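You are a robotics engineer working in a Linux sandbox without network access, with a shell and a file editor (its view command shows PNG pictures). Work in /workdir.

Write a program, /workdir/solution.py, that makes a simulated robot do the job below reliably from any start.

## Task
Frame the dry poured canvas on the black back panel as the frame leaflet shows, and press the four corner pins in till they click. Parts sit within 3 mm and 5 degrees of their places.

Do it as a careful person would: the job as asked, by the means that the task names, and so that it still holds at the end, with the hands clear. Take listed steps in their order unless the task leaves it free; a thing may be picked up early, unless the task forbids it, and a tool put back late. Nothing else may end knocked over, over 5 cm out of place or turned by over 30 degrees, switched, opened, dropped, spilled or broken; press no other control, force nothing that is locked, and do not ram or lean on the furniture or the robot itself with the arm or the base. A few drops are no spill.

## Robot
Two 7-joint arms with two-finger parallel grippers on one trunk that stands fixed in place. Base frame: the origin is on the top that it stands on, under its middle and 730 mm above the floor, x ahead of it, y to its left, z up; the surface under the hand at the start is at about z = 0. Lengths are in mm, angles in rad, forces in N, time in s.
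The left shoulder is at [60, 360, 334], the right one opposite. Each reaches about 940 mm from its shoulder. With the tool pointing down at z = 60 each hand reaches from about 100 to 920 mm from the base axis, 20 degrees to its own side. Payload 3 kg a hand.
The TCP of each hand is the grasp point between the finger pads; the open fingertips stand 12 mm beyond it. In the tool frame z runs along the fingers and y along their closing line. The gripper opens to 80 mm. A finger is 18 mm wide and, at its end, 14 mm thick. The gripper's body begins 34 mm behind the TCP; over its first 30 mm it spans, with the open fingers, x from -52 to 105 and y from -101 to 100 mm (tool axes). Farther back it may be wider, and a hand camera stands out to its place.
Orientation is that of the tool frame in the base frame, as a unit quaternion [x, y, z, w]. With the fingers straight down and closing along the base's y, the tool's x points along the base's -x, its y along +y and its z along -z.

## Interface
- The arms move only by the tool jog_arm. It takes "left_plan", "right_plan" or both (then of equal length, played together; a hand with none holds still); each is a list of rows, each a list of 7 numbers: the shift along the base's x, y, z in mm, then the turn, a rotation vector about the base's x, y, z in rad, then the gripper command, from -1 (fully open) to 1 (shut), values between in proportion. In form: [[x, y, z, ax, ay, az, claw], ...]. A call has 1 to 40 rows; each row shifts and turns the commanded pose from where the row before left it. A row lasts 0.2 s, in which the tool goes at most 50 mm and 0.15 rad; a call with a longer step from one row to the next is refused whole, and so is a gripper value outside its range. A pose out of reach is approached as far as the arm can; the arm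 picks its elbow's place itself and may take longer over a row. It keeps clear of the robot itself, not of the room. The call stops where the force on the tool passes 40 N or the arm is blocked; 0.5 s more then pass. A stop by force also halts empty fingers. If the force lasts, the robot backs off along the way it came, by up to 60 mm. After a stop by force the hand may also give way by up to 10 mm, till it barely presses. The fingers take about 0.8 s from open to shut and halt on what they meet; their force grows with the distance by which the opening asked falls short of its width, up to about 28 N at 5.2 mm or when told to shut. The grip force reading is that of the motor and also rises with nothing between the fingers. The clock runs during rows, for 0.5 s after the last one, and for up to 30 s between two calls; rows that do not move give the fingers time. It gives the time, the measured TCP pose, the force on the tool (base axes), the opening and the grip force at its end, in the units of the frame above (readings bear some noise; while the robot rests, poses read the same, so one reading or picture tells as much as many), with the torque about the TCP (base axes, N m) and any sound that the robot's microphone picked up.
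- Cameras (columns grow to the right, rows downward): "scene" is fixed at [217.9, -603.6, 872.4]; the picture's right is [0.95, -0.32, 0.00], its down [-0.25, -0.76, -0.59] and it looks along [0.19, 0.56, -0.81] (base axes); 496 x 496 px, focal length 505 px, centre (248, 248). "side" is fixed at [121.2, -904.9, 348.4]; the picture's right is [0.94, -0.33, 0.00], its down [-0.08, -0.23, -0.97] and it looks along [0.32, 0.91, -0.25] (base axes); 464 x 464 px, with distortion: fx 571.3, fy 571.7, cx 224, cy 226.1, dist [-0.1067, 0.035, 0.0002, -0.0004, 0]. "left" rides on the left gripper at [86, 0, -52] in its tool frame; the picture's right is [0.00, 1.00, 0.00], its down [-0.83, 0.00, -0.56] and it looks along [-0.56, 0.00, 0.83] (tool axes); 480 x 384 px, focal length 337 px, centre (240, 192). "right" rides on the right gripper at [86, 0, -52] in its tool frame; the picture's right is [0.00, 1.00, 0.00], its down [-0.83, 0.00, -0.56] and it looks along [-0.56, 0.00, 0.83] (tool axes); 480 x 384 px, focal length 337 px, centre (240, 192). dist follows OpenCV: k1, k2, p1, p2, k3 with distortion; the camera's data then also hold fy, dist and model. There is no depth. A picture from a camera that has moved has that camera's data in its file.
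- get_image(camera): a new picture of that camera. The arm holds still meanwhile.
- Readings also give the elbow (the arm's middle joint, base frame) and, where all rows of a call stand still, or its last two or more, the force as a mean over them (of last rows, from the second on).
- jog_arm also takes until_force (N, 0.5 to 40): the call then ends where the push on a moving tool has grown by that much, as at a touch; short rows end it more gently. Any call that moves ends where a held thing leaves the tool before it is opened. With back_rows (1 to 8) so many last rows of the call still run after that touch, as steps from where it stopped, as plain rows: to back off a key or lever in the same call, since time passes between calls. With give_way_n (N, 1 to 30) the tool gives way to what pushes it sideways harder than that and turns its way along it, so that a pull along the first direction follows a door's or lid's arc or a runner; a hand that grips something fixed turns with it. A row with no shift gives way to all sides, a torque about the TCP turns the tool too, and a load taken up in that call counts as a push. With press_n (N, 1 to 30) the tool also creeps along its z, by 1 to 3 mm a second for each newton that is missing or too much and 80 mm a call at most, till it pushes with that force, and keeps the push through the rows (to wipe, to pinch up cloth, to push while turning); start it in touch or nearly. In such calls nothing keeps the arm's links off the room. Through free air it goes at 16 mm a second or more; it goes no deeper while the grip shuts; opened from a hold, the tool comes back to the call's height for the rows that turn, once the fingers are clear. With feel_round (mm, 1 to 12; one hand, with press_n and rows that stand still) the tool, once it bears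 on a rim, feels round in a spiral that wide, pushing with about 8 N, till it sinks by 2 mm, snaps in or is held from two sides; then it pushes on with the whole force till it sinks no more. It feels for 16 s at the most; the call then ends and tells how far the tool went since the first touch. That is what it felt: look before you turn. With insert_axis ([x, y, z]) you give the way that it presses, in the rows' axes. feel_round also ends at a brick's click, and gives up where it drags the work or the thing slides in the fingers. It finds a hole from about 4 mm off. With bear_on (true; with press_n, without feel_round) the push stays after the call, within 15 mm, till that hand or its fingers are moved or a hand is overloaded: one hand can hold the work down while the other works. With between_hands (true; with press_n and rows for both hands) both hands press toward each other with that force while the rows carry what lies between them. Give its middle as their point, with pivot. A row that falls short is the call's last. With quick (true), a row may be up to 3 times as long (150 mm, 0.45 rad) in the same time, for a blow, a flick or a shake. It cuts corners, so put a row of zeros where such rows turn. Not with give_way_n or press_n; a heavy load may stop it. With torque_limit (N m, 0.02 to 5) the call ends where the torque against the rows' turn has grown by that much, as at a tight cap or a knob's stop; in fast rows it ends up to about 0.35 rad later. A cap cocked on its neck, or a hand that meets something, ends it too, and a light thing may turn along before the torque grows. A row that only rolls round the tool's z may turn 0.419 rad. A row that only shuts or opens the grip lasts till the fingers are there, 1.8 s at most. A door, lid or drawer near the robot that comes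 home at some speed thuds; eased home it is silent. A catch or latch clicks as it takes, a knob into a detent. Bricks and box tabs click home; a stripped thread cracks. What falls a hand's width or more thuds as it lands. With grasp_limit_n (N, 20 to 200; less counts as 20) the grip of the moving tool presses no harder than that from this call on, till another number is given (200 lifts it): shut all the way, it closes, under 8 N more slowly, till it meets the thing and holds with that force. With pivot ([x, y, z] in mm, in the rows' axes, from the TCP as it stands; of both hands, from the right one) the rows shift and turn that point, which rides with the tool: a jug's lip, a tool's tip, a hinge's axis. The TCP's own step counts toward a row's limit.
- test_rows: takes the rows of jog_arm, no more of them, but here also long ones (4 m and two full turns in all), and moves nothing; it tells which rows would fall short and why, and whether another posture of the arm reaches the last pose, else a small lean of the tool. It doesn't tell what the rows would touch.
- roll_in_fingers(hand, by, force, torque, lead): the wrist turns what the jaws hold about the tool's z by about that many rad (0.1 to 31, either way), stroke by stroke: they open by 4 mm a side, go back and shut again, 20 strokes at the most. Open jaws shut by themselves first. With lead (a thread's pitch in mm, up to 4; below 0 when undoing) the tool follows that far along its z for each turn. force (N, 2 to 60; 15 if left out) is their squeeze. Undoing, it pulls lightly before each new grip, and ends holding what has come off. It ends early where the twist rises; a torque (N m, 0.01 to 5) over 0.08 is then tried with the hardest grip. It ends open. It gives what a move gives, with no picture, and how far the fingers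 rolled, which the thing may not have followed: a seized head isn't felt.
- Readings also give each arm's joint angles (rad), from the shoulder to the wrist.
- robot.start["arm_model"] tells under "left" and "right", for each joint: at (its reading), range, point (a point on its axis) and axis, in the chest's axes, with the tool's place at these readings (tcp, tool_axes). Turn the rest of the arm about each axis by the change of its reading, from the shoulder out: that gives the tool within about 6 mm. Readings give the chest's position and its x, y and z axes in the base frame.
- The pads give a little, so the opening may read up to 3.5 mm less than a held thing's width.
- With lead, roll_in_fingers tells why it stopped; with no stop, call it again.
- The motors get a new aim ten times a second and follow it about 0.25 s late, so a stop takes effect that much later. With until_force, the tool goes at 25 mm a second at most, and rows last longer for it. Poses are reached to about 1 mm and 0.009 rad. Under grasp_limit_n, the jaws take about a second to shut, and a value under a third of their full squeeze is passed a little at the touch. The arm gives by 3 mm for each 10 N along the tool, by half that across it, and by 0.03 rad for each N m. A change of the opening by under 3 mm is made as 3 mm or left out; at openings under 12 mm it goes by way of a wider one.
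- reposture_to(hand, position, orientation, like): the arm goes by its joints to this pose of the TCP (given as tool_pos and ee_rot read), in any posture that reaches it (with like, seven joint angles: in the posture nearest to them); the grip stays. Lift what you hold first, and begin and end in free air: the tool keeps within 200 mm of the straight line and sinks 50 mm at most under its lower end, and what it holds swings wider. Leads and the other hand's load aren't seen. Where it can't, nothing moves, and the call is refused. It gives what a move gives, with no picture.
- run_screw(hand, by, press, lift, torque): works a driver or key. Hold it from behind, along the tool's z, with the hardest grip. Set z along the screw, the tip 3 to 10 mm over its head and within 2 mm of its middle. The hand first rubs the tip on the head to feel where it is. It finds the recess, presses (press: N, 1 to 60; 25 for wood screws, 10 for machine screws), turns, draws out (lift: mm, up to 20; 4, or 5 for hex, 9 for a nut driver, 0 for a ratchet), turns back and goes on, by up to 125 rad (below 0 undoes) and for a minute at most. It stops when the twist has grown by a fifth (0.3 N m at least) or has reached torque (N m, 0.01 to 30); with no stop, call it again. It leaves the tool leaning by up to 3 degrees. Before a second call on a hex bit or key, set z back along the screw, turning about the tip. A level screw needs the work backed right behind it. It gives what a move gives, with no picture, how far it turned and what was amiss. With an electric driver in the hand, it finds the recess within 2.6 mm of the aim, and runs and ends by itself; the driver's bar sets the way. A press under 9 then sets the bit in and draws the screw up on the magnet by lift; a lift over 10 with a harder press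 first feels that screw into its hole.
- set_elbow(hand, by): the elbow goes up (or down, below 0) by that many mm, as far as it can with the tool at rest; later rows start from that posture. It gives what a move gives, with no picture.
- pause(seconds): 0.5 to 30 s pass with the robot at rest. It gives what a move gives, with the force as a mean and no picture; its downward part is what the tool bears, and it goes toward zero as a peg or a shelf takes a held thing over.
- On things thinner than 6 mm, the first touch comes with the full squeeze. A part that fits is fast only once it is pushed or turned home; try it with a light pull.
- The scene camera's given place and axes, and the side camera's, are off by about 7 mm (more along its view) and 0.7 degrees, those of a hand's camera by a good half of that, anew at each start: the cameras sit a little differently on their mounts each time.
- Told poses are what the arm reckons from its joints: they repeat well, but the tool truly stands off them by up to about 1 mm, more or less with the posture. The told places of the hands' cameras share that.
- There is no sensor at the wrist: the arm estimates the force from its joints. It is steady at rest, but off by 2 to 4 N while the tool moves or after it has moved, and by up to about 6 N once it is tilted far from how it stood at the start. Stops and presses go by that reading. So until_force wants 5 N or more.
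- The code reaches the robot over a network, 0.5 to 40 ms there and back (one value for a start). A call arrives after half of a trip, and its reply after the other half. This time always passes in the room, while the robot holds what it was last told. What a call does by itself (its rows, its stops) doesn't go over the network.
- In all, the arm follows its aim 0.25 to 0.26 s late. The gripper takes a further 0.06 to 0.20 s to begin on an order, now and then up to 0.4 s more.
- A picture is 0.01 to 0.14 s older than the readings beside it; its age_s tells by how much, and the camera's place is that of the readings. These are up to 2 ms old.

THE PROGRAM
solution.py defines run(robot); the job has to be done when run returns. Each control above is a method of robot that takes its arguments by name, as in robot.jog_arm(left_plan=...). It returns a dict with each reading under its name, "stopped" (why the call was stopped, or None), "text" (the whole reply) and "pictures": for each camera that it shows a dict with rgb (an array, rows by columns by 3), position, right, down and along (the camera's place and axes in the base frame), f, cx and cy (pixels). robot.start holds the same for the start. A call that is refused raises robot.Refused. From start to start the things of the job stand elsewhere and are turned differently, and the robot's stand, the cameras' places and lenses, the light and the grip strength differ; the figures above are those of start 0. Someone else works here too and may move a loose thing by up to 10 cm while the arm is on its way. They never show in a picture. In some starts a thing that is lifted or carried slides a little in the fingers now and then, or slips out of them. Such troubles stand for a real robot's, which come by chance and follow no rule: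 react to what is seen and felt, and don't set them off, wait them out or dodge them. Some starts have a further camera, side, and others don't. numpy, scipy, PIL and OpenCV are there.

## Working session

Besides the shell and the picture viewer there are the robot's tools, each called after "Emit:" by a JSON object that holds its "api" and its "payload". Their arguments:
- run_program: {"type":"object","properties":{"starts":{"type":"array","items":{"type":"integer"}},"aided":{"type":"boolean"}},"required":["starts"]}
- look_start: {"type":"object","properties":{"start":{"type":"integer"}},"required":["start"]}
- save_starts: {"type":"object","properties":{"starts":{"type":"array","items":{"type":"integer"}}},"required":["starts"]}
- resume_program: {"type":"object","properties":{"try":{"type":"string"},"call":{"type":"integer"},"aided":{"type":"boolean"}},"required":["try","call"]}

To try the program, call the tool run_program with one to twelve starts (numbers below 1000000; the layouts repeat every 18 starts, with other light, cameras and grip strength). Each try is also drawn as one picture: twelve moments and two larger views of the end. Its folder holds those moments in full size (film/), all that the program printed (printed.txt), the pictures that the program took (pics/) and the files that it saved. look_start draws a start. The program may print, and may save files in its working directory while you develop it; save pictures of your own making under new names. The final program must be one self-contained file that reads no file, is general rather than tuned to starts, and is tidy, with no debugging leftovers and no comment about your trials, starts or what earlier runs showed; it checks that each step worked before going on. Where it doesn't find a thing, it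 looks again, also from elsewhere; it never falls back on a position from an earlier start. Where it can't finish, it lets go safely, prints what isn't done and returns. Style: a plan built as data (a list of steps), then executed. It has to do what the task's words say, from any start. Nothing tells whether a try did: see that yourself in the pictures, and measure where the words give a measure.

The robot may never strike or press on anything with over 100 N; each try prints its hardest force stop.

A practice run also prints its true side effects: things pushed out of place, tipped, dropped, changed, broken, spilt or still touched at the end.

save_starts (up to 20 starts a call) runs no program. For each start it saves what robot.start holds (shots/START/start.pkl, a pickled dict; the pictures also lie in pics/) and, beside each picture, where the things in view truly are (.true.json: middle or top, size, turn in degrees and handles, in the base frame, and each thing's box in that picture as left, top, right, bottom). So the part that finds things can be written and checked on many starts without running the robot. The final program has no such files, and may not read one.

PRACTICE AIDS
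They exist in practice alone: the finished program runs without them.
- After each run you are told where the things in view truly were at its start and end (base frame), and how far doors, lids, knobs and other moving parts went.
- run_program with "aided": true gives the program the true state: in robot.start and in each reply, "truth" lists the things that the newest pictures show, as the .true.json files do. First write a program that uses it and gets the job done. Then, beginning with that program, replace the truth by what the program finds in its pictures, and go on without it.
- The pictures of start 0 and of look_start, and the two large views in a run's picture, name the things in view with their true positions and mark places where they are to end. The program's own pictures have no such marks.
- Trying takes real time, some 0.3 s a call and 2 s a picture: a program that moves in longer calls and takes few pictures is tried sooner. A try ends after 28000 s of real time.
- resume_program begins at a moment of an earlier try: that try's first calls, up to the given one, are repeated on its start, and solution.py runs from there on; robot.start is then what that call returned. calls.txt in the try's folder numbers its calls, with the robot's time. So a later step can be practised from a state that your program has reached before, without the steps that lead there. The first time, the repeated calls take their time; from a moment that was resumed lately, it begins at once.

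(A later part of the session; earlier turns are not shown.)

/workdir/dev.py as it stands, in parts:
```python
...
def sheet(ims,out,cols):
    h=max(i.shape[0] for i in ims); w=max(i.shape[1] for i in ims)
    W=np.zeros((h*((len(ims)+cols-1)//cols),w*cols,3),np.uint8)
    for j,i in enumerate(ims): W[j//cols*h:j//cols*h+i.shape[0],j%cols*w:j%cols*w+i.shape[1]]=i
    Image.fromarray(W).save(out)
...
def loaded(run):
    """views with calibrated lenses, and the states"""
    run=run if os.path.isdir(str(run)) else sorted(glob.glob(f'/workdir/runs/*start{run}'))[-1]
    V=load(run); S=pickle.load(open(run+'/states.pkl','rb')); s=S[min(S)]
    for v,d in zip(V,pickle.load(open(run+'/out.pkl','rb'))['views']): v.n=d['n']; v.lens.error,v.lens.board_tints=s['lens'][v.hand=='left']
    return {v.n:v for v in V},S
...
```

```bash
cd /workdir; cat src/h_grips.py src/i_skills.py
```

```text
# ---------------------------------------------------------------------------------------------
# Choosing how to take a part and how to set it down. Costs are about 1 for each thing that is
# awkward, and infinite for what cannot be done.
# ---------------------------------------------------------------------------------------------

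DIRECT, BY_THE_TABLE, BY_THE_OTHER_HAND = 0.0, 4.0, 8.0
LEAST_GAP, RELEASE_GAP = 2.5, 3.5


class Grips:
    """Ways to take a shape, as tool poses in its frame. Each row is a pose, the point that it
    grips, a cost, the detour that the part then makes to its seat, and by how many degrees the
    fingers may come askew."""

    def __init__(self, shape, rows):
        rows = [row for row in rows if not inside(apply(inverse(row[0]), shape.skin), HAND_BOXES, 3).any()]
        self.square, self.detours = np.array([row[0] for row in rows]), np.array([row[3] for row in rows])
        ways = [(shift(*point) @ turn("x", skew) @ shift(*-point) @ G, k, cost + abs(skew) / 12, abs(skew) > 10)
                for k, (G, point, cost, _, most) in enumerate(rows) for skew in range(-most, most + 1, 10)]
        self.poses, self.rows, self.costs, self.crooked = map(np.array, zip(*ways))
        self.widths = widths_across(shape, self.poses)


def widths_across(shape, grips):
    """How far the fingers must be open to come to these poses on a shape."""
    x, y, z = np.moveaxis(clouds_at(np.linalg.inv(grips), shape.skin), -1, 0)
    return 2 * (abs(y) * ((abs(x) < 11) & (z < FINGERTIP))).max(1)


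def tips_at(frame, lean, depth):
    """The tool pose that leans in a frame with z up, with the fingers' lowest corner so deep."""
    corner = np.array([-9 * np.sign(lean), 0, FINGERTIP])
    return frame @ shift(z=-depth) @ turn("y", lean) @ DOWN @ shift(*-corner)


def in_own_view(points):
    """Which points of the tool's frame the hand's camera sees."""
    x, _, z = apply(turn("y", CAMERA_LEAN), points - CAMERA_PLACE).T
    return abs(x) < 0.53 * z


def bar_grips(shape, offsets, depths):
    """Across a bar, from above or from a side. The first depth is the one to seat it with."""
    rows, length = [], shape.size[0]
    for roll, offset in itertools.product((0, 90, -90), sorted({s * x for x in offsets for s in BOTH})):
        points = apply(turn("x", -roll), shape.skin)
        section = points[abs(points[:, 0] - offset) < 9]
        low, high = section.min(0), section.max(0)
        top = turn("x", roll) @ shift(offset, (low[1] + high[1]) / 2, high[2])
        for depth, flip, lean in itertools.product(depths, (0, 180), (-20, -10, 0, 15, 30, 40)):
            G = tips_at(top @ turn("z", flip) @ shift(5 * np.sign(lean)), lean, depth)
            ends = apply(inverse(G), [(s * length / 2, 0, 0) for s in BOTH])
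            cost = (lean / 35) ** 2 + (2.5 * offset / length) ** 2 + 0.7 * (not in_own_view(ends).any())
            detour = DIRECT if depth == depths[0] else BY_THE_TABLE
            if roll:
                leaves_room = offset * G[0, 0] > 0.22 * length and lean <= 0
                detour = BY_THE_OTHER_HAND + BY_THE_TABLE * (not leaves_room)
            rows.append((G, apply(top, (0, 0, -depth / 2)), cost + 0.5 * (depth < 12), detour, 20))
    return Grips(shape, rows)


LYING = turn("y", 83)


def pin_grips():
    """Round the head, round the shaft, or across the head's faces with the fingertips just short
    of the shaft. At a lean of 0 the fingers come from the pin's side, at 90 from beyond its head."""
    rows, head = [], 20 * UP
    for lean, flip in itertools.product((-55, -45, -35, -20, 0, 12, 24, 32, 39, 45, 52, 60, 70, 80, 90), (0, 180)):
        frame = shift(*head) @ turn("y", 90 + lean) @ turn("z", flip)
        for x, z in ((0, 6.5), (0, 9), (-3.7, 7.9), (3.7, 7.9), (-5, 9), (5, 9)):
            cost = 0.1 * abs(x) + 0.15 * (z - 6.5)
            rows.append((frame @ shift(-x, 0, -z), head, cost, DIRECT if lean > 20 and not flip else BY_THE_TABLE, 20))
    for lean, flip, along in itertools.product((-15, 0, 15, 30, 45), (0, 180), (5, -3)):
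        G = tips_at(shift(z=along) @ inverse(LYING) @ turn("z", flip), lean, 3.2 + along / 8)
        rows.append((G, along * UP, 1.0, BY_THE_TABLE, 30))
    for lean, flip, aside in itertools.product(range(-48, 49, 12), (90, -90), (-5, 0, 5)):
        frame = shift(*head) @ turn("z", lean) @ turn("y", 90) @ turn("z", flip)
        rows.append((frame @ shift(aside, 0, -FINGERTIP - 3.6), head, 1.2 + abs(aside) / 8 + abs(lean) / 48, BY_THE_TABLE, 10))
    return Grips(PIN, rows)


GRIPS = {SPACER: bar_grips(SPACER, (0, 20, 37, 62), (13, 8)), PIN: pin_grips(),
         LOWER_RAIL: bar_grips(LOWER_RAIL, (0, 24, 42, 60), (8, 14)),
         UPPER_RAIL: bar_grips(UPPER_RAIL, (0, 24, 42, 60), (8, 14))}

# From how far above its seat a part may be let go.
MOST_DROP = {SPACER: 3.0, LOWER_RAIL: 10.0, UPPER_RAIL: 10.0, PIN: 26.0}


def alike(shape, poses):
    """The poses, and all others in which a shape fills the same room."""
    spins = np.array([turn("z", a) for a in range(0, 360, 15 if shape is PIN else 90 if shape is CANVAS else 180)])
    return (np.array(poses)[:, None] @ spins).reshape(-1, 4, 4)


def finger_clouds(poses, widths, gap):
    points = skin(finger_boxes(0, 2 * gap), 5)
    sides = np.repeat(BOTH, len(points) // 2)[:, None] * [0, 0.5, 0]
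    return clouds_at(poses, points + np.reshape(widths, (-1, 1, 1)) * sides)


def summed(costs, *stages):
    """Adds to the costs what each stage gives for the indices of the cases that are still open."""
    costs = np.array(costs, float)
    for stage in stages:
        hopeful = np.flatnonzero(np.isfinite(costs))
        for k in range(0, len(hopeful), 400):
            costs[hopeful[k:k + 400]] += stage(hopeful[k:k + 400])
    return costs


def lean_costs(poses):
    return np.where(poses[:, 2, 2] < -0.25, 0.5 * (1 + poses[:, 2, 2]), np.inf)


def hand_costs(arms, poses, relief, costs=0.0):
    """Adds what it costs each arm to bring its hand to these poses, the fingers aside."""
    costs = summed(costs + lean_costs(poses),
                   lambda k: tightness(relief, clouds_at(poses[k], HAND_SKIN), (2, 1.5), (10, 10)))
    return np.array([summed(costs, lambda k: reach_cost(arm, poses[k], relief)) for arm in arms])


def pick_costs(arms, poses, widths, relief):
    """What it costs each arm to put its fingers round a part at these tool poses."""
    def fingers(k):
        near, far = relief.headroom(finger_clouds(poses[k], widths[k], LEAST_GAP), 1, 4)
        return np.where(near < 0.7, np.inf, 0.7 * ramp(near, 2, 0.7) + ramp(far, 0.7, -2))

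    return hand_costs(arms, poses, relief, summed(lean_costs(poses), fingers))


def landings(arms, shape, grips, targets, relief, most_drop):
    """For each arm, grip and target pose of a part, the cost of letting it go there; and for each
    grip and target, how far above the target the hand has to stay."""
    poses = (targets[None] @ grips[:, None]).reshape(-1, 4, 4)
    widths = np.repeat(widths_across(shape, grips), len(targets))

    def needed(k):
        return np.maximum(0.7 - relief.headroom(finger_clouds(poses[k], widths[k], RELEASE_GAP), 1)[0],
                          4 - relief.headroom(clouds_at(poses[k], HAND_SKIN), 3)[0]).clip(0)

    drops = summed(np.where(np.isfinite(lean_costs(poses)), 0, np.inf), needed)
    poses[:, 2, 3] += np.minimum(drops, most_drop)
    costs = hand_costs(arms, poses, relief, np.where(drops > most_drop, np.inf, (drops / most_drop) ** 2))
    return costs.reshape(len(arms), len(grips), -1), drops.reshape(len(grips), -1)


Pick = collections.namedtuple("Pick", "cost part arm grip square width detour")


def best_picks(arms, part, seats, relief):
    """Ways to take a part that is to go to one of the seats, cheapest first."""
    grips, spins = GRIPS[part.shape], np.eye(4)[None]
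    if part.shape is PIN:
        spins = alike(PIN, spins) if part.T[2, 2] > 0.9 else np.array([turn("z", a) for a in (0, -10, 10)])
    poses = (spins[:, None] @ grips.poses).reshape(-1, 4, 4)
    rows, widths, crooked, own_costs = (np.tile(a, len(spins)) for a in (grips.rows, grips.widths, grips.crooked, grips.costs))
    costs = pick_costs(arms, part.T @ poses, widths, relief) + own_costs
    onward = np.tile(np.maximum(grips.detours, BY_THE_TABLE), (len(arms), 1))
    direct = [row for row in np.unique(rows[np.isfinite(costs.min(0)) & ~crooked]) if grips.detours[row] == DIRECT]
    if direct and len(seats):
        seating, _ = landings(arms, part.shape, grips.square[direct], alike(part.shape, seats), relief, MOST_DROP[part.shape])
        onward[:, direct] = np.minimum(seating.min(2), BY_THE_TABLE)
    detours = np.maximum(onward[:, rows], BY_THE_TABLE * crooked)
    costs += detours
    best = zip(*np.unravel_index(np.argsort(costs, axis=None)[:40], costs.shape))
    return [Pick(costs[a, k], part, arms[a], poses[k], spins[k // len(grips.rows)] @ grips.square[rows[k]],
                 widths[k], detours[a, k]) for a, k in best if np.isfinite(costs[a, k])]


# ---------------------------------------------------------------------------------------------
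# Looking closely.
# ---------------------------------------------------------------------------------------------

def close_views(shop, arm, part, count=2):
    """Pictures of a part from different sides, each where little hides it."""
    distance, core = 150 + 0.45 * max(part.shape.size), apply(part.T, part.shape.core[::3])
    poses = np.array([looking_at(part.place, distance * k, yaw, pitch)
                      for k in (1, 1.3, 1.8) for yaw in range(0, 360, 20) for pitch in (-15, 5, 20, 34, 55)])
    relief, boxes, eyes = shop.relief(), shop.scenery + shop.boxes(part), clouds_at(poses, CAMERA_PLACE[None])[:, 0]
    sights = eyes - part.place
    costs = summed(2 * np.log(np.linalg.norm(sights, axis=1) / distance),
                   lambda k: tightness(relief, clouds_at(poses[k], OPEN_HAND_SKIN), (10, 20), (25, 40)))
    costs = summed(hand_costs([arm], poses, relief, costs)[0],
                   lambda k: [4 * hidden(eye, core, boxes).mean() for eye in eyes[k]])
    views = []
    while len(views) < count and np.isfinite(costs.min()):
        turns = [np.linalg.norm(step_between(arm.aim, T)[3:]) for T in poses]
        k = np.argmin(costs + 0.3 * np.array(turns))
        costs[k] = np.inf
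        if shop.within_reach(arm, poses[k]):
            views.append(shop.look(arm, poses[k]))
            costs += 5 * ramp(unit(sights) @ unit(sights[k]), 0.8, 0.95)
    return views


def floor_of(shop, part):
    """The relief of what a loose part may rest on, or None for one that sits on pegs or in a hole."""
    if part.shape is PIN and part.T[2, 2] > 0.9 or misfit(shop, part) < 22:
        return None
    return shop.relief(*(other for other in shop.parts if other.place[2] >= part.place[2]))


def misfit(shop, part):
    """How far any point of a part is from where it would be in its nearest seat."""
    seats = alike(part.shape, shop.bench @ np.array(SEATS[part.shape]))
    points = part.shape.skin if part.shape is not PIN else np.outer((-24.5, 24.5), UP)
    return np.linalg.norm(clouds_at(seats, points) - apply(part.T, points), axis=2).max(1).min()


def lose(shop, part, why):
    shop.parts.remove(part)
    raise Trouble(f"a {part.shape.name} {why}")


def inspect(shop, arm, part):
    """Measures where a part is, from close by."""
    arm.gap = FULL_OPENING
    views = close_views(shop, arm, part)
    score, seen = settled([(part.shape, part.T)], views, shop.scenery + shop.boxes(part), floor_of(shop, part))
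    if score < 0.45:
        lose(shop, part, "is not where it was")
    part.T = seen.T


def last_look(shop, arm, part):
    """Measures once more, from just above it, where on the level a part is."""
    steep = abs(part.T[2, :3]) > 0.7
    score, T = fit(part.shape, part.T, [arm.look()], np.r_[3 * ~steep, 3 * steep], shop.scenery + shop.boxes(part), (12, 8, 5, 3, 2, 2))
    if score < 0.3 or math.dist(T[:3, 3], part.place) > 4:
        lose(shop, part, "has been moved")
    part.T = T


def look_at_load(shop, arm):
    """Measures how a part sits in the fingers. Gives the picture."""
    view, part = arm.look(), arm.load
    closing = abs(arm.hold[1, :3]) > 0.7
    spread = np.r_[np.where(closing, 0.7, 2), np.where(closing, 4, 1.5)]
    score, T = fit(part.shape, arm.T @ arm.hold, [view], spread, shop.boxes(), (16, 12, 8, 5, 3, 2, 2))
    if score > 0.3:
        arm.hold = inverse(arm.T) @ T
    part.T = arm.T @ arm.hold
    return view


# ---------------------------------------------------------------------------------------------
# Taking parts and setting them down.
# ---------------------------------------------------------------------------------------------

def hover_over(shop, T, height):
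    """The tool pose above T whose fingers are that far above all that is near them."""
    (room,) = shop.relief().headroom(finger_clouds(T[None], 0, 20), 2)
    return shift(z=max(height - room[0], height)) @ T


def take(shop, pick):
    arm, part, relief = pick.arm, pick.part, shop.relief(pick.part)
    gaps = [gap for gap in (8, 6, 4.5, 3.5)
            if relief.headroom(finger_clouds((part.T @ pick.grip)[None], pick.width, gap), 3)[0] > 0.7]
    arm.gap = pick.width + 2 * max(gaps, default=LEAST_GAP)
    shop.go(arm, hover_over(shop, part.T @ pick.grip, 20))
    last_look(shop, arm, part)
    goal = part.T @ pick.grip
    arm.move(hover_over(shop, goal, 4), speed=8)
    if arm.touch(goal, 8, 3) and arm.T[2, 3] > goal[2, 3] + 1.2:
        raise Trouble(f"the fingers met something beside a {part.shape.name}")
    miss = apply(inverse(arm.T), goal[:3, 3]) * (1, 0, 1)
    arm.set_gap(0)
    (width,) = widths_across(part.shape, pick.square[None])
    if not width - 4 < arm.opening < pick.width + 2:
        raise Trouble(f"the fingers missed a {part.shape.name}")
    arm.load, arm.hold = part, shift(*miss) @ inverse(pick.square)
    arm.move(shift(z=12) @ arm.aim, speed=4)
    arm.move(shift(z=25) @ arm.aim, speed=8)
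    look_at_load(shop, arm)


def let_go(shop, arm):
    part = arm.load
    part.T = arm.T @ arm.hold
    arm.load = None
    arm.set_gap(arm.opening + 1 + 2 * RELEASE_GAP)
    arm.move(hover_over(shop, arm.aim, 20), speed=8)
    return part


def best_landing(shop, arm, targets, most_drop):
    """The best of the target poses for what a hand holds, and how far above it to let go; or None."""
    part, grip = arm.load, inverse(arm.hold)
    costs, drops = landings([arm], part.shape, grip[None], targets, shop.relief(), most_drop)
    for k in np.argsort(costs[0, 0])[:8]:
        if np.isfinite(costs[0, 0, k]) and shop.within_reach(arm, shift(z=drops[0, k]) @ targets[k] @ grip):
            return targets[k], drops[0, k]
    return None


def resting_places(shop, arm):
    """Poses on level ground, well clear of the frame, for what a hand holds; the most open first."""
    shape, relief = arm.load.shape, shop.relief()
    stances = alike(PIN, [LYING]) if shape is PIN else np.array([turn("x", roll) for roll in (0, 90, -90)])
    stance = stances[np.argmin((stances @ inverse(arm.hold))[:, 2, 2])]
    stance = shift(z=-apply(stance, shape.skin)[:, 2].min()) @ stance
    spots = [(x, y) for x in range(-210, 121, 30) for y in range(-350, 351, 25) if max(abs(x), abs(y)) > 170]
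    targets = np.array([shop.bench @ shift(x, y) @ turn("z", yaw) @ stance for x, y in spots for yaw in range(0, 360, 45)])
    clouds = clouds_at(targets, shape.skin[::3])
    low, near, far = relief.under(clouds, -6).min(1), relief.under(clouds, 12).max(1), relief.under(clouds, 40).max(1)
    targets[:, 2, 3] += low
    level = (near - low < 1) & (low < BOARD_TOP + 1)
    costs = np.where(level, ramp(far - low, 0, 30) + ramp(abs(targets[:, 1, 3] - shop.bench[1, 3]), 200, 600), np.inf)
    best = np.argsort(costs)[:min(level.sum(), 400)]
    costs = costs[best] + landings([arm], shape, inverse(arm.hold)[None], targets[best], relief, 3)[0][0, 0]
    return targets[best][np.argsort(costs)[:np.isfinite(costs).sum()]]


def lay_down(shop, arm):
    """Lays what a hand holds where it is best to be taken again."""
    shape, options = arm.load.shape, []
    relief = Relief([b for S in shop.seats_before(shape) for b in S], shop.relief())
    for T in resting_places(shop, arm)[:60:3]:
        picks = best_picks(shop.arms, Part(shape, T), shop.free_seats(shape), relief)
        if shop.within_reach(arm, T @ inverse(arm.hold)):
            options.append((picks[0].cost if picks else 99, T))
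            if options[-1][0] < 1.2 + 0.25 * len(options) + 0.8 * (shape is not PIN):
                break
    if not options:
        raise Trouble(f"there is no room to lay down a {shape.name}")
    target = min(options, key=lambda option: option[0])[1]
    shop.go(arm, shift(z=20) @ target @ inverse(arm.hold))
    look_at_load(shop, arm)
    goal = target @ inverse(arm.hold)
    arm.move(shift(z=6) @ goal, speed=6)
    arm.touch(shift(z=-1) @ goal, 6)
    let_go(shop, arm).T = target


def seen_shift(shop, arm, view, shape, T):
    """The small shift that takes a thing from pose T to where a picture shows it."""
    boxes = shop.scenery[2 + len(PANEL.boxes):2 + len(PANEL.boxes) + len(STOPS)] + arm.load.boxes
    boxes += [b for part in shop.parts if part.T is not T and part is not arm.load for b in part.boxes]
    score, seen = fit(shape, T, [view], (1.2, 1.2, 0, 0, 0, 0.3), boxes, (6, 4, 3, 2, 2))
    return seen @ inverse(T) if score > 0.35 and math.dist(seen[:3, 3], T[:3, 3]) < 3 else np.eye(4)


def seat_bar(shop, arm, seat, drop):
    """Lowers a spacer or a rail onto its pegs."""
    shape = arm.load.shape
    shop.go(arm, shift(z=20 if shape is SPACER else 40) @ seat @ inverse(arm.hold))
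    view = look_at_load(shop, arm)
    seat = seen_shift(shop, arm, view, PANEL, shop.bench) @ seat
    outward = np.sign(apply(inverse(seat), shop.bench[:3, 3])[1]) * -1
    if shape is UPPER_RAIL:
        dip, grip = shift(80) @ turn("y", 2.2) @ shift(-80), inverse(arm.hold)
        arm.move(*(seat @ shift(x, 1.3 * outward, z) @ dip @ grip for x, z in ((-2.5, 24), (-2.5, 14))), speed=3, until_force=10)
        arm.move(*(seat @ shift(x, 1.3 * outward, z) @ tilt @ grip for x, z, tilt in
                   ((1.3, 14, dip), (1.3, 14, np.eye(4)))), speed=1.5)
    goal = seat @ shift(0, 0.4 * outward * (shape is not SPACER)) @ inverse(arm.hold)
    arm.move(shift(z=13) @ goal, speed=4)
    arm.touch(shift(z=drop - 3 * (shape is SPACER)) @ goal, 10, 1.5)
    let_go(shop, arm).T = seat


def seat_pin(shop, arm, seat, drop):
    """Puts a pin's tip into its hole, trying a little aside where it meets the rail, and lets it go."""
    rail = min((part for part in shop.parts if part.shape is UPPER_RAIL), key=lambda part: math.dist(part.place, seat[:3, 3]))
    hole = min(apply(rail.T, [centre for centre, _, _ in UPPER_RAIL.rings]), key=lambda p: math.dist(p, seat[:3, 3]))
    depth = FRAME_TOP - apply(seat, -24.5 * UP)[2]
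    shop.go(arm, shift(z=depth + 15) @ seat @ inverse(arm.hold))
    for aside in [(0, 0, 0), *2.5 * circle(6)[0]]:
        view = look_at_load(shop, arm)
        seen = apply(seen_shift(shop, arm, view, UPPER_RAIL, rail.T), hole) + aside
        goal = pose(seat[:3, :3], (*seen[:2], seat[2, 3])) @ inverse(arm.hold)
        arm.move(shift(z=depth + 4) @ goal, speed=4)
        arm.touch(shift(z=drop + 1) @ goal, 6, 2)
        if arm.T[2, 3] < goal[2, 3] + depth - 10:
            let_go(shop, arm).T = shift(z=5) @ seat
            return
        arm.move(shift(z=depth + 10) @ goal, speed=4)
    raise Trouble("a pin does not go into its hole")


def press_pin(shop, pin):
    seat = min(shop.bench @ np.array(SEATS[PIN]), key=lambda S: math.dist(S[:3, 3], pin.place))
    top = apply(pin.T, 24.5 * UP)
    poses = np.array([tool_pose(top + FINGERTIP * UP, yaw) for yaw in range(0, 360, 45)])
    costs = hand_costs(shop.arms, poses, shop.relief())
    a, k = np.unravel_index(costs.argmin(), costs.shape)
    arm, T = shop.arms[a], poses[k]
    arm.gap = 0
    shop.go(arm, shift(z=30) @ T)
    home = shift(z=seat[2, 3] - pin.place[2]) @ T
    arm.touch(shift(z=-2) @ home, 6, 3)
    arm.touch(shift(z=-12) @ home, 28, 1)
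    arm.move(arm.aim, arm.aim)
    arm.touch(shift(z=-12) @ home, 28, 1)
    arm.move(shift(z=30) @ T, speed=8)
    pin.T = seat


def lay_canvas(shop, canvas):
    """Squeezes the canvas between the open fingers of both hands and carries it onto the spacers."""
    inspect(shop, shop.nearer_arm(canvas.place), canvas)
    T = shift(*canvas.place) @ turn("z", (heading(canvas.T[:3, 0]) + 45) % 90 - 45)
    sides = {arm: tool_pose((0, 90 * arm.side, 5.5), -90 * arm.side) for arm in shop.arms}
    for arm in shop.arms:
        arm.gap = FULL_OPENING
    shop.park(shop.right)
    shop.travel(shop.left, shift(z=45) @ T @ sides[shop.left])
    shop.travel(shop.right, shift(z=45) @ T @ sides[shop.right])
    last_look(shop, shop.right, canvas)
    T = shift(*canvas.place) @ turn("z", (heading(canvas.T[:3, 0]) + 45) % 90 - 45)
    if drive({arm: [T @ side] for arm, side in sides.items()}, 5, until_force=8):
        raise Trouble("the fingers met something beside the canvas")
    drive({arm: [arm.aim] * 10 for arm in shop.arms}, 5, between_hands=True, press_n=15)
    for arm in shop.arms:
        arm.aim = arm.T
    span = math.dist(*(arm.T[:3, 3] for arm in shop.arms))
    if not 162 < span < 173:
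        raise Trouble("the hands missed the canvas")
    across = T[:3, 1]
    T = shift(*across * (across @ (sum(arm.T[:3, 3] for arm in shop.arms) / 2 - T[:3, 3]))) @ T
    holds = {arm: inverse(T) @ arm.aim for arm in shop.arms}
    (seat,) = shop.free_seats(CANVAS)

    def carry(*poses, speed, **options):
        return drive({arm: [P @ hold for P in poses] for arm, hold in holds.items()}, speed, **options)

    lift = 88 - T[2, 3]
    carry(shift(z=10) @ T, speed=3)
    carry(shift(z=lift) @ T, shift(z=88 - seat[2, 3]) @ seat, shift(z=14) @ seat, speed=10)
    views = [arm.look() for arm in shop.arms]
    score, seen = fit(CANVAS, shift(z=14) @ seat, views, (4, 4, 2, 2, 2, 2))
    if score > 0.35:
        holds = {arm: inverse(shift(*seen[:2, 3], seat[2, 3] + 14) @ turn("z", heading(seen[:3, 0]))) @ arm.aim for arm in shop.arms}
    carry(shift(z=11) @ seat, speed=2)
    carry(shift(z=-3) @ seat, speed=1.5, until_force=8)
    drive({arm: [shift(0, 8 * arm.side) @ arm.aim, shift(0, 8 * arm.side, 60) @ arm.aim] for arm in shop.arms}, 8)
    canvas.T = seat
    for arm in shop.arms:
        shop.park(arm)
```

```bash
cd /workdir; cat mk.sh lg.sh show.py dev.py exp/rec.py exp/t1.py; cat /tmp/p1.py /tmp/p2.py /tmp/lay.py
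```

```text
#!/bin/bash
cat src/[a-y]_*.py exp/rec.py "$1" > solution.py
#!/bin/bash
# lg.sh run from to  : compact log
d=$1; [ "$d" = - ] && d=$(ls -d runs/*/ | tail -1); [ -d "$d" ] || d=$(ls -d runs/*start$1*/ | tail -1)
awk -v a=${2:-0} -v b=${3:-99999} '{n=substr($1,2)+0; if(n>=a&&n<=b)print}' $d/log.txt | grep -v '] picture' | sed -E 's/ q\([^)]*\) e\([^)]*\)//g; s/  +/ /g; s/; the commanded pose is now the measured one//' | cut -c1-${W:-230}
import sys,pickle,glob,numpy as np
from PIL import Image
d=sorted(glob.glob('runs/*/'))[-1] if sys.argv[1]=='-' else sys.argv[1]
V=[v for v in pickle.load(open(d+'/out.pkl','rb'))['views'] if v['tag'] in sys.argv[4:] or len(sys.argv)<5]
cols=int(sys.argv[2]); s=float(sys.argv[3]); w,h=int(480*s),int(384*s)
W=Image.new('RGB',(cols*w,h*((len(V)+cols-1)//cols)))
for j,v in enumerate(V): W.paste(Image.fromarray(np.asarray(v['pic']['rgb'])[::-1,::-1]).resize((w,h),Image.LANCZOS),(j%cols*w,j//cols*h))
W.save('v/a.png')
import pickle, glob, sys, os, time
for f in sorted(glob.glob('/workdir/src/[a-y]_*.py')):
    exec(compile(open(f).read(), f, 'exec'))
from PIL import Image
np.set_printoptions(precision=1,suppress=True,linewidth=200)
def overlay(view, items, scale=2, crop=None, boxes=()):
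    im=cv2.resize(view.rgb.astype(np.uint8),None,fx=scale,fy=scale,interpolation=cv2.INTER_CUBIC)
    allp=[]
    for shape,T in items:
        at,px,n,_=view.drawn(shape,T,boxes); allp.append(px)
        for p in px: cv2.circle(im,tuple(np.round(((p+0.5)*scale-0.5)*16).astype(int)),12,(0,255,255),-1,cv2.LINE_AA,4)
    if crop is not None:
        c=np.concatenate(allp); c=(c.min(0)+c.max(0))/2*scale if len(c) else view.centre*scale
        im=cv2.getRectSubPix(im,crop,tuple(map(float,c)))
    return im[::-1,::-1]
def sheet(ims,out,cols):
    h=max(i.shape[0] for i in ims); w=max(i.shape[1] for i in ims)
    W=np.zeros((h*((len(ims)+cols-1)//cols),w*cols,3),np.uint8)
    for j,i in enumerate(ims): W[j//cols*h:j//cols*h+i.shape[0],j%cols*w:j%cols*w+i.shape[1]]=i
    Image.fromarray(W).save(out)
def load(run):
    D=pickle.load(open(run+'/out.pkl','rb')); V=[]; L={'left':Lens(),'right':Lens()}
    for v in D['views']:
        h=v['hand']; s=v['state']; T=pose(Rotation.from_quat(s[h+'_ee_rot']).as_matrix(),s[h+'_tool_pos'])
        w=View(v['pic'],L[h],finger_blinds(T,s[h+'_gripper_width'])); w.tool=T; w.tag=v['tag']; w.truth=v['truth']; w.state=s; w.hand=h; V.append(w)
    return V
def truths(V):
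    return list({(t['name'],*t['centre']):t for v in V for t in v.truth}.values())
NAMES={'spacer':'canvas spacer','lower rail':'lower frame rail','upper rail':'upper frame rail','pin':'corner pin','canvas':'dry poured canvas'}
class Fake:
    def __init__(s,start): s.start=start
def world(n):
    D=pickle.load(open(f'/workdir/worlds/{n}.pkl','rb')); shop=Shop(Fake(D['start'])); shop.bench=D['bench']; shop.furnish(placed(D['leaflet'],LEAFLET.boxes))
    S={s.name:s for s in SEATS}; shop.parts=[Part(S[k],T) for k,T in D['parts']]; return shop
def loaded(run):
    """views with calibrated lenses, and the states"""
    run=run if os.path.isdir(str(run)) else sorted(glob.glob(f'/workdir/runs/*start{run}'))[-1]
    V=load(run); S=pickle.load(open(run+'/states.pkl','rb')); s=S[min(S)]
    for v,d in zip(V,pickle.load(open(run+'/out.pkl','rb'))['views']): v.n=d['n']; v.lens.error,v.lens.board_tints=s['lens'][v.hand=='left']
    return {v.n:v for v in V},S
def deg(T): return untwist(T)*[1,1,1,57.3,57.3,57.3]


import pickle, time, traceback, sys
class Rec:
    """dev only: logs every call, keeps every picture"""
    def __init__(s, robot):
        s.r=robot; s.start=robot.start; s.Refused=robot.Refused; s.st=dict(robot.start); s.views=[]; s.n=0; s.log=open('log.txt','w'); s.t0=time.time()
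        global REC; REC=s
    def p(s,*a): print(f'[{s.n}]',*a,file=s.log,flush=True)
    def who(s):
        f=sys._getframe(2); names=[]
        while f and f.f_code.co_name not in('run','real_run'):
            if f.f_code.co_name not in('drive','move','<listcomp>','<lambda>','<genexpr>','<dictcomp>'): names.append(f.f_code.co_name)
            f=f.f_back
        return '/'.join(names[::-1])
    def __getattr__(s,name):
        def call(**k):
            s.n+=1; who=s.who()
            try: r=getattr(s.r,name)(**k)
            except s.Refused as e: s.p(name,who,'REFUSED',e); raise
            if name=='get_image':
                h=k['camera']; pic=dict(r['pictures'][h]); pic['rgb']=np.asarray(pic['rgb'],np.uint8)
                s.views.append(dict(tag=who,n=s.n,hand=h,pic=pic,state={a:b for a,b in s.st.items() if a not in('text','pictures','truth','arm_model')},truth=r.get('truth')))
                s.p('picture',len(s.views)-1,who,h)
            elif name=='test_rows': s.p('test',who,r['text'][:300].replace('\n',' '))
            else:
                s.st.update(r); hs=[h for h in('left','right') if h+'_plan' in k or k.get('hand')==h]
                snd=[l for l in r['text'].split('\n') if 'sound' in l.lower() or 'click' in l or 'thud' in l]
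                f=lambda v,d=1:' '.join(f'{x:.{d}f}' for x in v)
                s.p(name[:3],who,{a:b for a,b in k.items() if a in('until_force','press_n','feel_round')} or '','t=%.0f'%r['t'],*[f"{h[0].upper()}{len(k.get(h+'_plan',[]))} p({f(r[h+'_tool_pos'])}) F({f(r[h+'_contact_force'])}) w{r[h+'_gripper_width']} q({f(r[h+'_joint angles'],1)}) e({f(r[h+'_elbow'],0)})" for h in hs],r['stopped'] or '',*snd)
            return r
        return call
    def save(s,**k): pickle.dump(dict(views=s.views,start=s.start,**k),open('out.pkl','wb'))
def note(*a): REC.p('#',*a)
np.set_printoptions(precision=1,suppress=True,linewidth=200)
import functools
def truth_of(part_shape,place):
    N={'spacer':'canvas spacer','lower rail':'lower frame rail','upper rail':'upper frame rail','pin':'corner pin','canvas':'dry poured canvas'}
    tr=[t for t in (REC.views[-1]['truth'] or []) if t['name']==N.get(part_shape.name)]
    if not tr: return ''
    t=min(tr,key=lambda t:math.dist(t['centre'],place)); return 'true-est %s tilt %s'%(np.array(t['centre'])-place,t.get('tilt'))
def deg(T): return untwist(T)*[1,1,1,57.3,57.3,57.3]
_fit=fit
def fit(shape,T,views,spread,*a,**k):
    r=_fit(shape,T,views,spread,*a,**k); who=sys._getframe(1).f_code.co_name
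    if who in('last_look','look_at_load','seen_shift','lay_canvas'): note(who,shape.name,'%.2f'%r[0],deg(inverse(T)@r[1]),truth_of(shape,r[1][:3,3]))
    return r
_settled=settled
def settled(g,*a):
    r=_settled(g,*a)
    if sys._getframe(1).f_code.co_name=='inspect': note('inspect',g[0][0].name,'%.2f'%r[0],deg(inverse(g[0][1])@r[1].T),truth_of(g[0][0],r[1].place))
    return r
def desc(p):
    G=p.square; skew=math.degrees(np.linalg.norm(step_between(G,p.grip)[3:]))
    if p.part.shape is PIN: d='l%d%s'%(round(math.degrees(math.asin(-G[2,2]))),'' if G[2,0]<1e-6 else 'f')+('E' if abs(G[2,1])>.5 else 's' if apply(G,(0,0,8))[2]<12 else '')
    else: d='o%d/p%d'%(apply(G,(0,0,12))[0],round(math.degrees(math.asin(G[0,2]))))
    return '%s %s %s%.1f(%s k%d d%.1f)'%(p.part.shape.name,p.part.place,p.arm.name[0].upper(),p.cost,d,round(skew),p.detour)
STATES={}
def keep(shop):
    STATES[REC.n]=dict(bench=shop.bench,scenery=shop.scenery,parts=[(p.shape.name,p.T,p.seated) for p in shop.parts],lens=[(a.lens.error,a.lens.board_tints) for a in shop.arms],gaps=[a.gap for a in shop.arms],model=shop.readings['arm_model'])
    pickle.dump(STATES,open('states.pkl','wb')); note('STATE')
def one(shop,shape):
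    for attempt in range(4):
        loose=[p for p in shop.parts if p.shape is shape and not p.seated]
        if not loose: shop.sight_parts([shop.look(a, looking_at(apply(shop.bench, (0, y * a.side, 0)), 345, -90 * a.side, 34)) for a in shop.arms for y in (100, 230, 355)]); continue
        picks=[k for p in loose for k in best_picks(shop.arms,p,shop.free_seats(shape),shop.relief(p))[:1]]
        pick=min(picks,key=lambda k:k.cost); part=pick.part
        try:
            inspect(shop,pick.arm,part)
            pick=next(k for k in best_picks(shop.arms,part,shop.free_seats(shape),shop.relief(part)) if shop.within_reach(k.arm,part.T@k.grip))
            note('PICK',desc(pick)); arm=pick.arm
            take(shop,pick)
        except Trouble as e:
            note('TROUBLE',e); a=pick.arm; a.load=None; a.set_gap(max(a.gap,30)); a.move(shift(z=40)@a.aim); continue
        L=best_landing(shop,arm,alike(shape,shop.free_seats(shape)),MOST_DROP[shape]) if pick.detour<4 else None
        if L is None: lay_down(shop,arm); keep(shop); continue
        note('LAND',L[1])
        (seat_pin if shape is PIN else seat_bar)(shop,arm,*L)
        inspect(shop,arm,part); note('MISFIT',misfit(shop,part),deg(inverse(L[0])@part.T)); part.seated=True
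        if shape is PIN: press_pin(shop,part); inspect(shop,arm,part); note('MISFIT',misfit(shop,part))
        return
def run(robot):
    R=Rec(robot); shop=Shop(R)
    try:
        survey(shop)
        for shape in SEATS:
            for _ in SEATS[shape]:
                keep(shop)
                if shape is CANVAS:
                    c=[p for p in shop.parts if p.shape is CANVAS][0]; lay_canvas(shop,c); inspect(shop,shop.right,c); note('MISFIT',misfit(shop,c)); c.seated=True
                else: one(shop,shape)
    except Exception:
        print(traceback.format_exc())
    R.save()
import time; t0=time.time()
exec(open('/workdir/dev.py').read())
ORDER=[SPACER,CANVAS,LOWER_RAIL,UPPER_RAIL,PIN]
def desc(p,B):
    if not p: return 'NONE'
    p=p[0]; G=p.square; T=p.part.T@p.grip
    skew=math.degrees(np.linalg.norm(step_between(G,p.grip)[3:]))
    if p.part.shape is PIN: d='l%d%s'%(round(math.degrees(math.asin(-G[2,2]))),'' if G[2,0]<1e-6 else 'f')+('E' if abs(G[2,1])>.5 else 's' if apply(G,(0,0,8))[2]<12 else '')
    else: d='o%d/p%d'%(apply(G,(0,0,12))[0],round(math.degrees(math.asin(G[0,2]))))
    return '%s%.1f(%s%s%s)'%(p.arm.name[0].upper(),p.cost,d,'/k%d'%round(skew) if skew>1 else '','' if p.detour<4 else ';T' if p.detour<8 else ';H')
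for n in map(int,sys.argv[1:]):
    shop=world(n); B=shop.bench; t0=time.time(); out=[]
    final=Relief([b for s in ORDER[:4] for S in SEATS[s] for b in placed(B@S,s.boxes)],shop.ground)
    pins=[p for p in shop.parts if p.shape is PIN]; pl={p:[] for p in pins}
    for shape in ORDER:
        if shape in(PIN,):
            for p in pins: pl[p].append(desc(best_picks(shop.arms,p,[B@S for S in SEATS[PIN]],shop.relief(p)),B))
        if shape is PIN: break
        mine=[p for p in shop.parts if p.shape is shape]
        if shape is not CANVAS:
            for p in mine:
                k=best_picks(shop.arms,p,[B@S for S in SEATS[shape]],shop.relief(p))
                if not k or k[0].cost>2.5: out.append(shape.name[0]+str(apply(inverse(B),p.place)[:2].astype(int))+':'+desc(k,B))
        for p,S in zip(mine,SEATS[shape]): p.T=B@S
    print('L%d'%n,*out,'%.0fs'%(time.time()-t0),*['%d,%d:'%tuple(apply(inverse(B),p.place)[:2])+pl[p][0] for p in pins],flush=True)
exec(open('/workdir/dev.py').read())
def diag(shop,part,relief):
    grips=GRIPS[part.shape]; spins=ALIKE[PIN][[0,1,-1]] if part.shape is PIN else np.eye(4)[None]
    poses=part.T@(spins[:,None]@grips.askew).reshape(-1,4,4); w=np.tile(grips.widths,len(spins))
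    k=np.flatnonzero(poses[:,2,2]<-0.1); poses,w=poses[k],w[k]
    f=relief.headroom(finger_clouds(poses,w,LEAST_GAP),1)[0]; h=relief.headroom(clouds_at(poses,HAND_SKIN),3)[0]
    print(' n',len(k),'fingers',(f>0.7).sum(),'best %.1f'%f.max(),'hand',(h>2).sum(),'both',((f>0.7)&(h>2)).sum(),end=' ')
    ok=(f>0.7)&(h>2)
    if ok.any():
        for arm in shop.arms:
            q,r=arm.chain.solve(poses[ok]); l=relief.headroom(link_clouds(arm.chain,q),4)[0]
            print(arm.name,'ik',r.sum(),'links',(r&(l>4)).sum(),end=' ')
    print()
for n,at in [(0,(61,-118)),(1,(-171,-374)),(1,(16,-182)),(2,(-151,-341)),(2,(-162,-196)),(3,(47,-180)),(3,(184,-118)),(3,(-68,355)),(13,(-35,377))]:
    shop=world(n); p=min(shop.parts,key=lambda p:np.linalg.norm(apply(inverse(shop.bench),p.place)[:2]-at))
    print(n,at,p.shape.name,end=''); diag(shop,p,shop.relief(p))
import json,glob
short={'canvas spacer':'S','lower frame rail':'Lo','upper frame rail':'Up','corner pin':'p','frame leaflet':'leaf','framing board':'B','back panel':'B'}
for n in range(18):
    seen={}
    for f in glob.glob(f'shots/{n}/pics/*.true.json')+glob.glob(f'shots/{n+18}/pics/*.true.json')+glob.glob(f'shots/{n+36}/pics/*.true.json'):
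        for t in json.load(open(f))['things']:
            if t['name'] in short: seen[(short[t['name']],*map(int,t['centre']))]=(int(t['yaw']),t.get('tilt',0))
    B=([k for k in seen if k[0]=='B']+[('B',0,0)])[0]
    print(f'L{n} P={B[1:3]}',' '.join(f"{k[0]}({k[1]-B[1]},{k[2]-B[2]},{k[3]};{v[0]}{'/'+str(v[1]) if v[1] else ''})" for k,v in sorted(seen.items()) if k[0]!='B'))
```

View /workdir/start0/pics/000_scene.png

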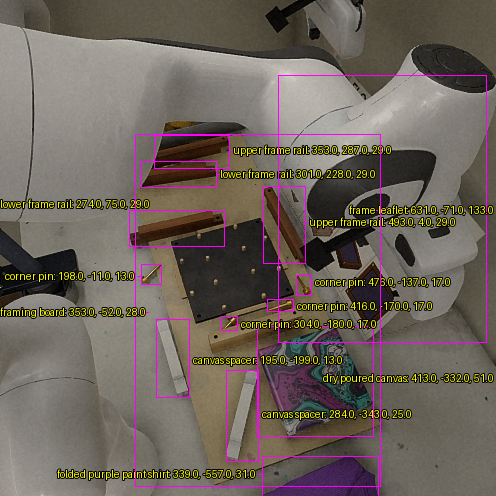

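```bash
cd /workdir; python3 /tmp/lay.py; W=200 ./lg.sh 205 | tail -30
```

```text
L0 P=(353, -52) Lo(-79,127,29;-3) Lo(-52,280,29;-8) S(-158,-147,13;92) S(-69,-291,25;58) Up(0,339,29;0) Up(140,56,29;-88) leaf(278,-19,133;-88) p(-155,41,13;-163/103) p(-49,-128,17;139/83) p(63,-118,17;110/83) p(123,-85,17;29/83)
L1 P=(353, -52) Lo(66,156,29;-15) Lo(68,301,29;3) S(-155,-236,23;34/9) S(-60,-280,25;-90) Up(0,223,29;0) Up(0,339,29;0) leaf(292,-43,133;-92) p(-172,-374,6;65/83) p(-172,-373,6;65/83) p(-158,14,12;177/65) p(16,-182,17;-106/83) p(124,-136,17;60/83)
L2 P=(303, 98) Lo(-42,183,29;180) Lo(0,281,29;0) S(-162,-196,21;-112/13) S(-9,-369,25;1) Up(0,223,29;0) Up(63,343,29;12) leaf(294,0,133;-90) p(-152,-342,13;-172/105) p(141,-24,18;29/119) p(142,-53,16;20/77) p(153,-98,13;25/103)
L3 P=(353, -52) Lo(0,165,29;0) Lo(0,281,29;0) S(-135,-210,25;101) S(-60,-280,25;-90) Up(-68,355,29;168) Up(139,29,29;86) leaf(290,78,133;-90) p(-142,-100,17;155/116) p(20,-133,17;-82/83) p(46,-181,17;-70/83) p(183,-118,5;171/83)
L4 P=(353, -52) Lo(-162,-6,26;69/12) Lo(0,281,29;0) S(-159,-244,21;-71/15) S(-60,-280,25;-90) Up(-42,187,29;0) Up(0,339,29;0) leaf(292,-3,133;-89) p(-120,-128,17;160/83) p(0,136,17;6/83) p(5,-123,21;-139/93) p(182,-32,5;-164/83)
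L5 P=(353, -52) Lo(-115,188,29;169) Lo(39,278,29;-3) S(-82,-133,25;179) S(-60,-280,25;-90) Up(-95,126,29;179) Up(-50,339,29;-6) leaf(277,12,133;-88) p(-168,-301,5;163/83) p(-144,72,15;154/76) p(-121,-163,17;85/83) p(125,35,21;41/93)
L6 P=(0, 0) Lo(303,163,29;0) Lo(303,279,29;0) S(172,-308,25;93) S(292,-374,25;-4) Up(303,221,29;0) Up(352,332,29;6) leaf(573,20,133;-92) p(179,-165,17;120/83) p(237,-181,17;65/83) p(346,135,17;110/83) p(415,-169,17;-27/83)
L7 P=(303, 48) Lo(0,281,29;0) Lo(61,133,29;-177) S(-115,-280,25;-90) S(-60,-280,25;-90) Up(0,339,29;0) Up(39,226,29;174) leaf(292,-7,133;-90) p(-156,-275,12;-152/102) p(-146,-38,15;154/74) p(-122,-135,17;148/83) p(152,-106,12;40/65)
L8 P=(353, 48) Lo(0,165,29;0) Lo(68,274,29;3) S(-176,-264,10;96/90) S(-115,-280,25;-90) Up(-21,339,29;-4) Up(0,223,29;0) leaf(284,-40,133;-90) p(-196,-172,5;-136/83) p(-157,-75,12;150/101) p(-150,129,13;-39/106) p(-119,-19,17;-21/83)
L9 P=(353, 48) Lo(0,281,29;0) Lo(46,170,29;-2) S(-128,-120,25;89) S(-95,-291,25;30) Up(0,223,29;0) Up(0,339,29;0) leaf(285,87,133;-91) p(-137,-355,17;101/80) p(-133,100,17;-99/82) p(22,-386,12;-93/65) p(121,-146,17;80/83)
L10 P=(303, 98) Lo(0,165,29;0) Lo(0,281,29;0) S(-139,-250,25;65) S(-60,-280,25;-90) Up(0,223,29;0) Up(0,339,29;0) leaf(289,7,133;-93) p(-121,-374,16;-9/79) p(-13,-135,17;-57/83) p(143,57,17;45/116) p(160,78,5;-16/83)
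L11 P=(0, 0) Lo(303,163,29;0) Lo(303,279,29;0) S(188,-282,25;-90) S(243,-282,25;-90) Up(303,221,29;0) Up(303,337,29;0) leaf(592,-27,133;-90) p(140,-242,5;173/83) p(231,-120,17;47/83) p(378,-160,40;-90) p(446,10,16;30/113)
L12 P=(353, 98) Lo(-55,156,29;17) Lo(0,281,29;0) S(-161,-258,21;73/15) S(172,-284,10;87/90) Up(-63,350,29;-169) Up(0,223,29;0) leaf(297,-24,133;-91) p(-77,-377,17;-104/116) p(158,-61,12;28/65)
L13 P=(353, -2) Lo(0,165,29;0) Lo(0,281,29;0) S(-141,-297,25;-92) S(-60,-280,25;-90) Up(-35,377,29;-1) Up(0,223,29;0) leaf(290,28,133;-91) p(-152,76,13;-152/104) p(-87,129,17;-68/83) p(94,-121,17;-39/83) p(158,16,5;-44/83)
L14 P=(353, 48) Lo(0,165,29;0) Lo(0,281,29;0) S(-115,-280,25;-90) S(-60,-280,25;-90) Up(-18,345,29;-170) Up(0,223,29;0) leaf(298,-28,133;-90) p(145,-13,15;53/111) p(151,35,12;0/65)
L15 P=(353, -52) Lo(0,281,29;0) Lo(20,174,29;-1) S(-115,-280,25;-90) S(-60,-280,25;-90) Up(0,223,29;0) Up(0,339,29;0) leaf(258,-85,133;-90) p(-183,-267,5;-17/83) p(-130,-120,17;148/83) p(-80,-386,12;-88/65) p(136,-35,17;-26/83)
L16 P=(353, 48) Lo(-17,135,29;-3) Lo(0,281,29;0) S(-135,-265,25;88) S(-60,-280,25;-90) Up(22,231,29;175) Up(90,365,29;-175) leaf(294,0,133;-90) p(-124,73,17;94/83) p(-66,-385,12;-92/65) p(143,-177,17;18/83) p(156,-35,12;-27/65)
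L17 P=(303, -52) Lo(-40,268,29;-4) Lo(61,138,29;179) S(-115,-280,25;-90) S(-61,-288,25;77) Up(-69,187,29;-4) Up(52,345,29;-175) leaf(283,27,133;-89) p(-142,5,16;173/77) p(-127,-55,17;-103/83) p(-107,-134,17;169/83) p(-6,-138,17;-109/83)
[24] rep survey/look/go/make_way/park/travel/straighten t=56 R0 p(480.6 -400.2 599.3) F(0.1 -0.7 1.1) w80.0 
[25] jog survey/look/go/travel t=61 L20 p(303.3 51.5 176.4) F(0.1 0.8 -2.9) w80.0 
[26] rep survey/look/go/travel/straighten t=63 L0 p(303.8 51.5 175.9) F(0.9 0.6 -2.1) w80.0 
[28] jog survey/look/go/travel t=67 L16 p(238.5 47.9 162.9) F(0.3 0.4 -0.7) w80.0 
[29] rep survey/look/go/travel/straighten t=68 L0 p(239.1 48.4 162.5) F(0.7 0.6 -0.5) w80.0 
[31] jog survey/look/go/travel t=72 L14 p(342.1 48.3 169.6) F(-0.4 0.0 -3.1) w80.0 
[33] jog survey/look/go/travel t=78 L24 p(304.3 70.0 174.1) F(1.1 -1.2 -1.0) w80.0 
[35] jog survey/look/go/travel t=84 L24 p(339.9 118.1 319.6) F(0.5 1.6 -1.4) w80.0 
[37] jog survey/look/go/travel t=89 L22 p(300.6 107.3 253.0) F(-1.3 0.1 1.0) w80.0 
[39] jog survey/look/go/travel t=92 L9 p(300.9 237.0 252.6) F(1.3 -0.9 0.3) w80.0 
[41] jog survey/look/go/travel t=95 L9 p(302.1 362.3 253.2) F(0.7 -0.7 0.8) w80.0 
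[42] # STATE
[43] test one/inspect/close_views/within_reach/reaches every row is in reach
[44] jog one/inspect/close_views/look/go/travel t=130 L23 p(191.4 -207.4 153.7) F(1.7 -0.3 1.3) w80.0 
[46] test one/inspect/close_views/within_reach/reaches every row is in reach
[47] jog one/inspect/close_views/look/go/travel t=136 L18 p(250.5 -209.4 138.7) F(1.0 0.4 -2.5) w80.0 
[48] # inspect spacer 0.87 [ 0.3 -0. -0.2 -0.4 0.1 -0.2] true-est [ 0.5 -0.5 0.7] tilt 0
[49] test one/within_reach/reaches every row is in reach
[49] # PICK spacer [ 187.5 -231.5 24.3] L0.6(o0/p0 k0 d0.0)
[50] jog one/take/go/travel t=143 L20 p(186.6 -230.7 69.7) F(-0.2 -0.8 -0.9) w36.3 
[51] # last_look spacer 0.61 [ 0.2 0. 0. -0. 0. 0. ] true-est [ 0.5 -0.8 0.7] tilt 0
[52] jog one/take t=144 L3 p(186.2 -231.4 53.5) F(-0.2 0.3 -0.9) w36.3 
[53] jog one/take/touch {'until_force': 8} t=146 L6 p(186.0 -231.8 35.7) F(0.4 0.5 0.2) w36.3 
[54] jog one/take/set_gap t=148 L3 p(186.0 -231.8 35.8) F(0.6 0.2 0.3) w19.4 
[55] jog one/take t=149 L4 p(186.2 -231.2 48.3) F(0.7 0.3 -0.7) w19.4 
[56] jog one/take t=150 L4 p(186.8 -231.1 72.9) F(1.2 0.8 -1.3) w19.4 
[57] # look_at_load spacer 0.69 [-0.5 0.5 -2. 0.5 -0.5 -0.2] true-est [0.5 0.1 2.5] tilt 0
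[58] test one/best_landing/within_reach/reaches every row is in reach
[58] # LAND 0.0
[59] jog one/seat_bar/go/travel t=154 L23 p(229.8 -70.2 101.3) F(0.1 -0.2 0.0) w0.0 stopped in row 13 (left hand): the held thing left the tool
```

```bash
cd /workdir; cat > /tmp/a1.py <<'E'
exec(open('/workdir/dev.py').read())
V,S=loaded(205)
print(sorted(V))
ims=[]
for n in (45,48,51,57):
    v=V[n]; im=cv2.resize(v.rgb.astype(np.uint8),None,fx=1.6,fy=1.6,interpolation=cv2.INTER_CUBIC)[::-1,::-1]; ims.append(im)
sheet(ims,'v/a.png',2)
E
rm -f v/a.png; python3 /tmp/a1.py
```

```text
[4, 6, 9, 11, 14, 16, 18, 20, 22, 27, 30, 32, 34, 36, 38, 40, 42, 45, 48, 51, 57]
```

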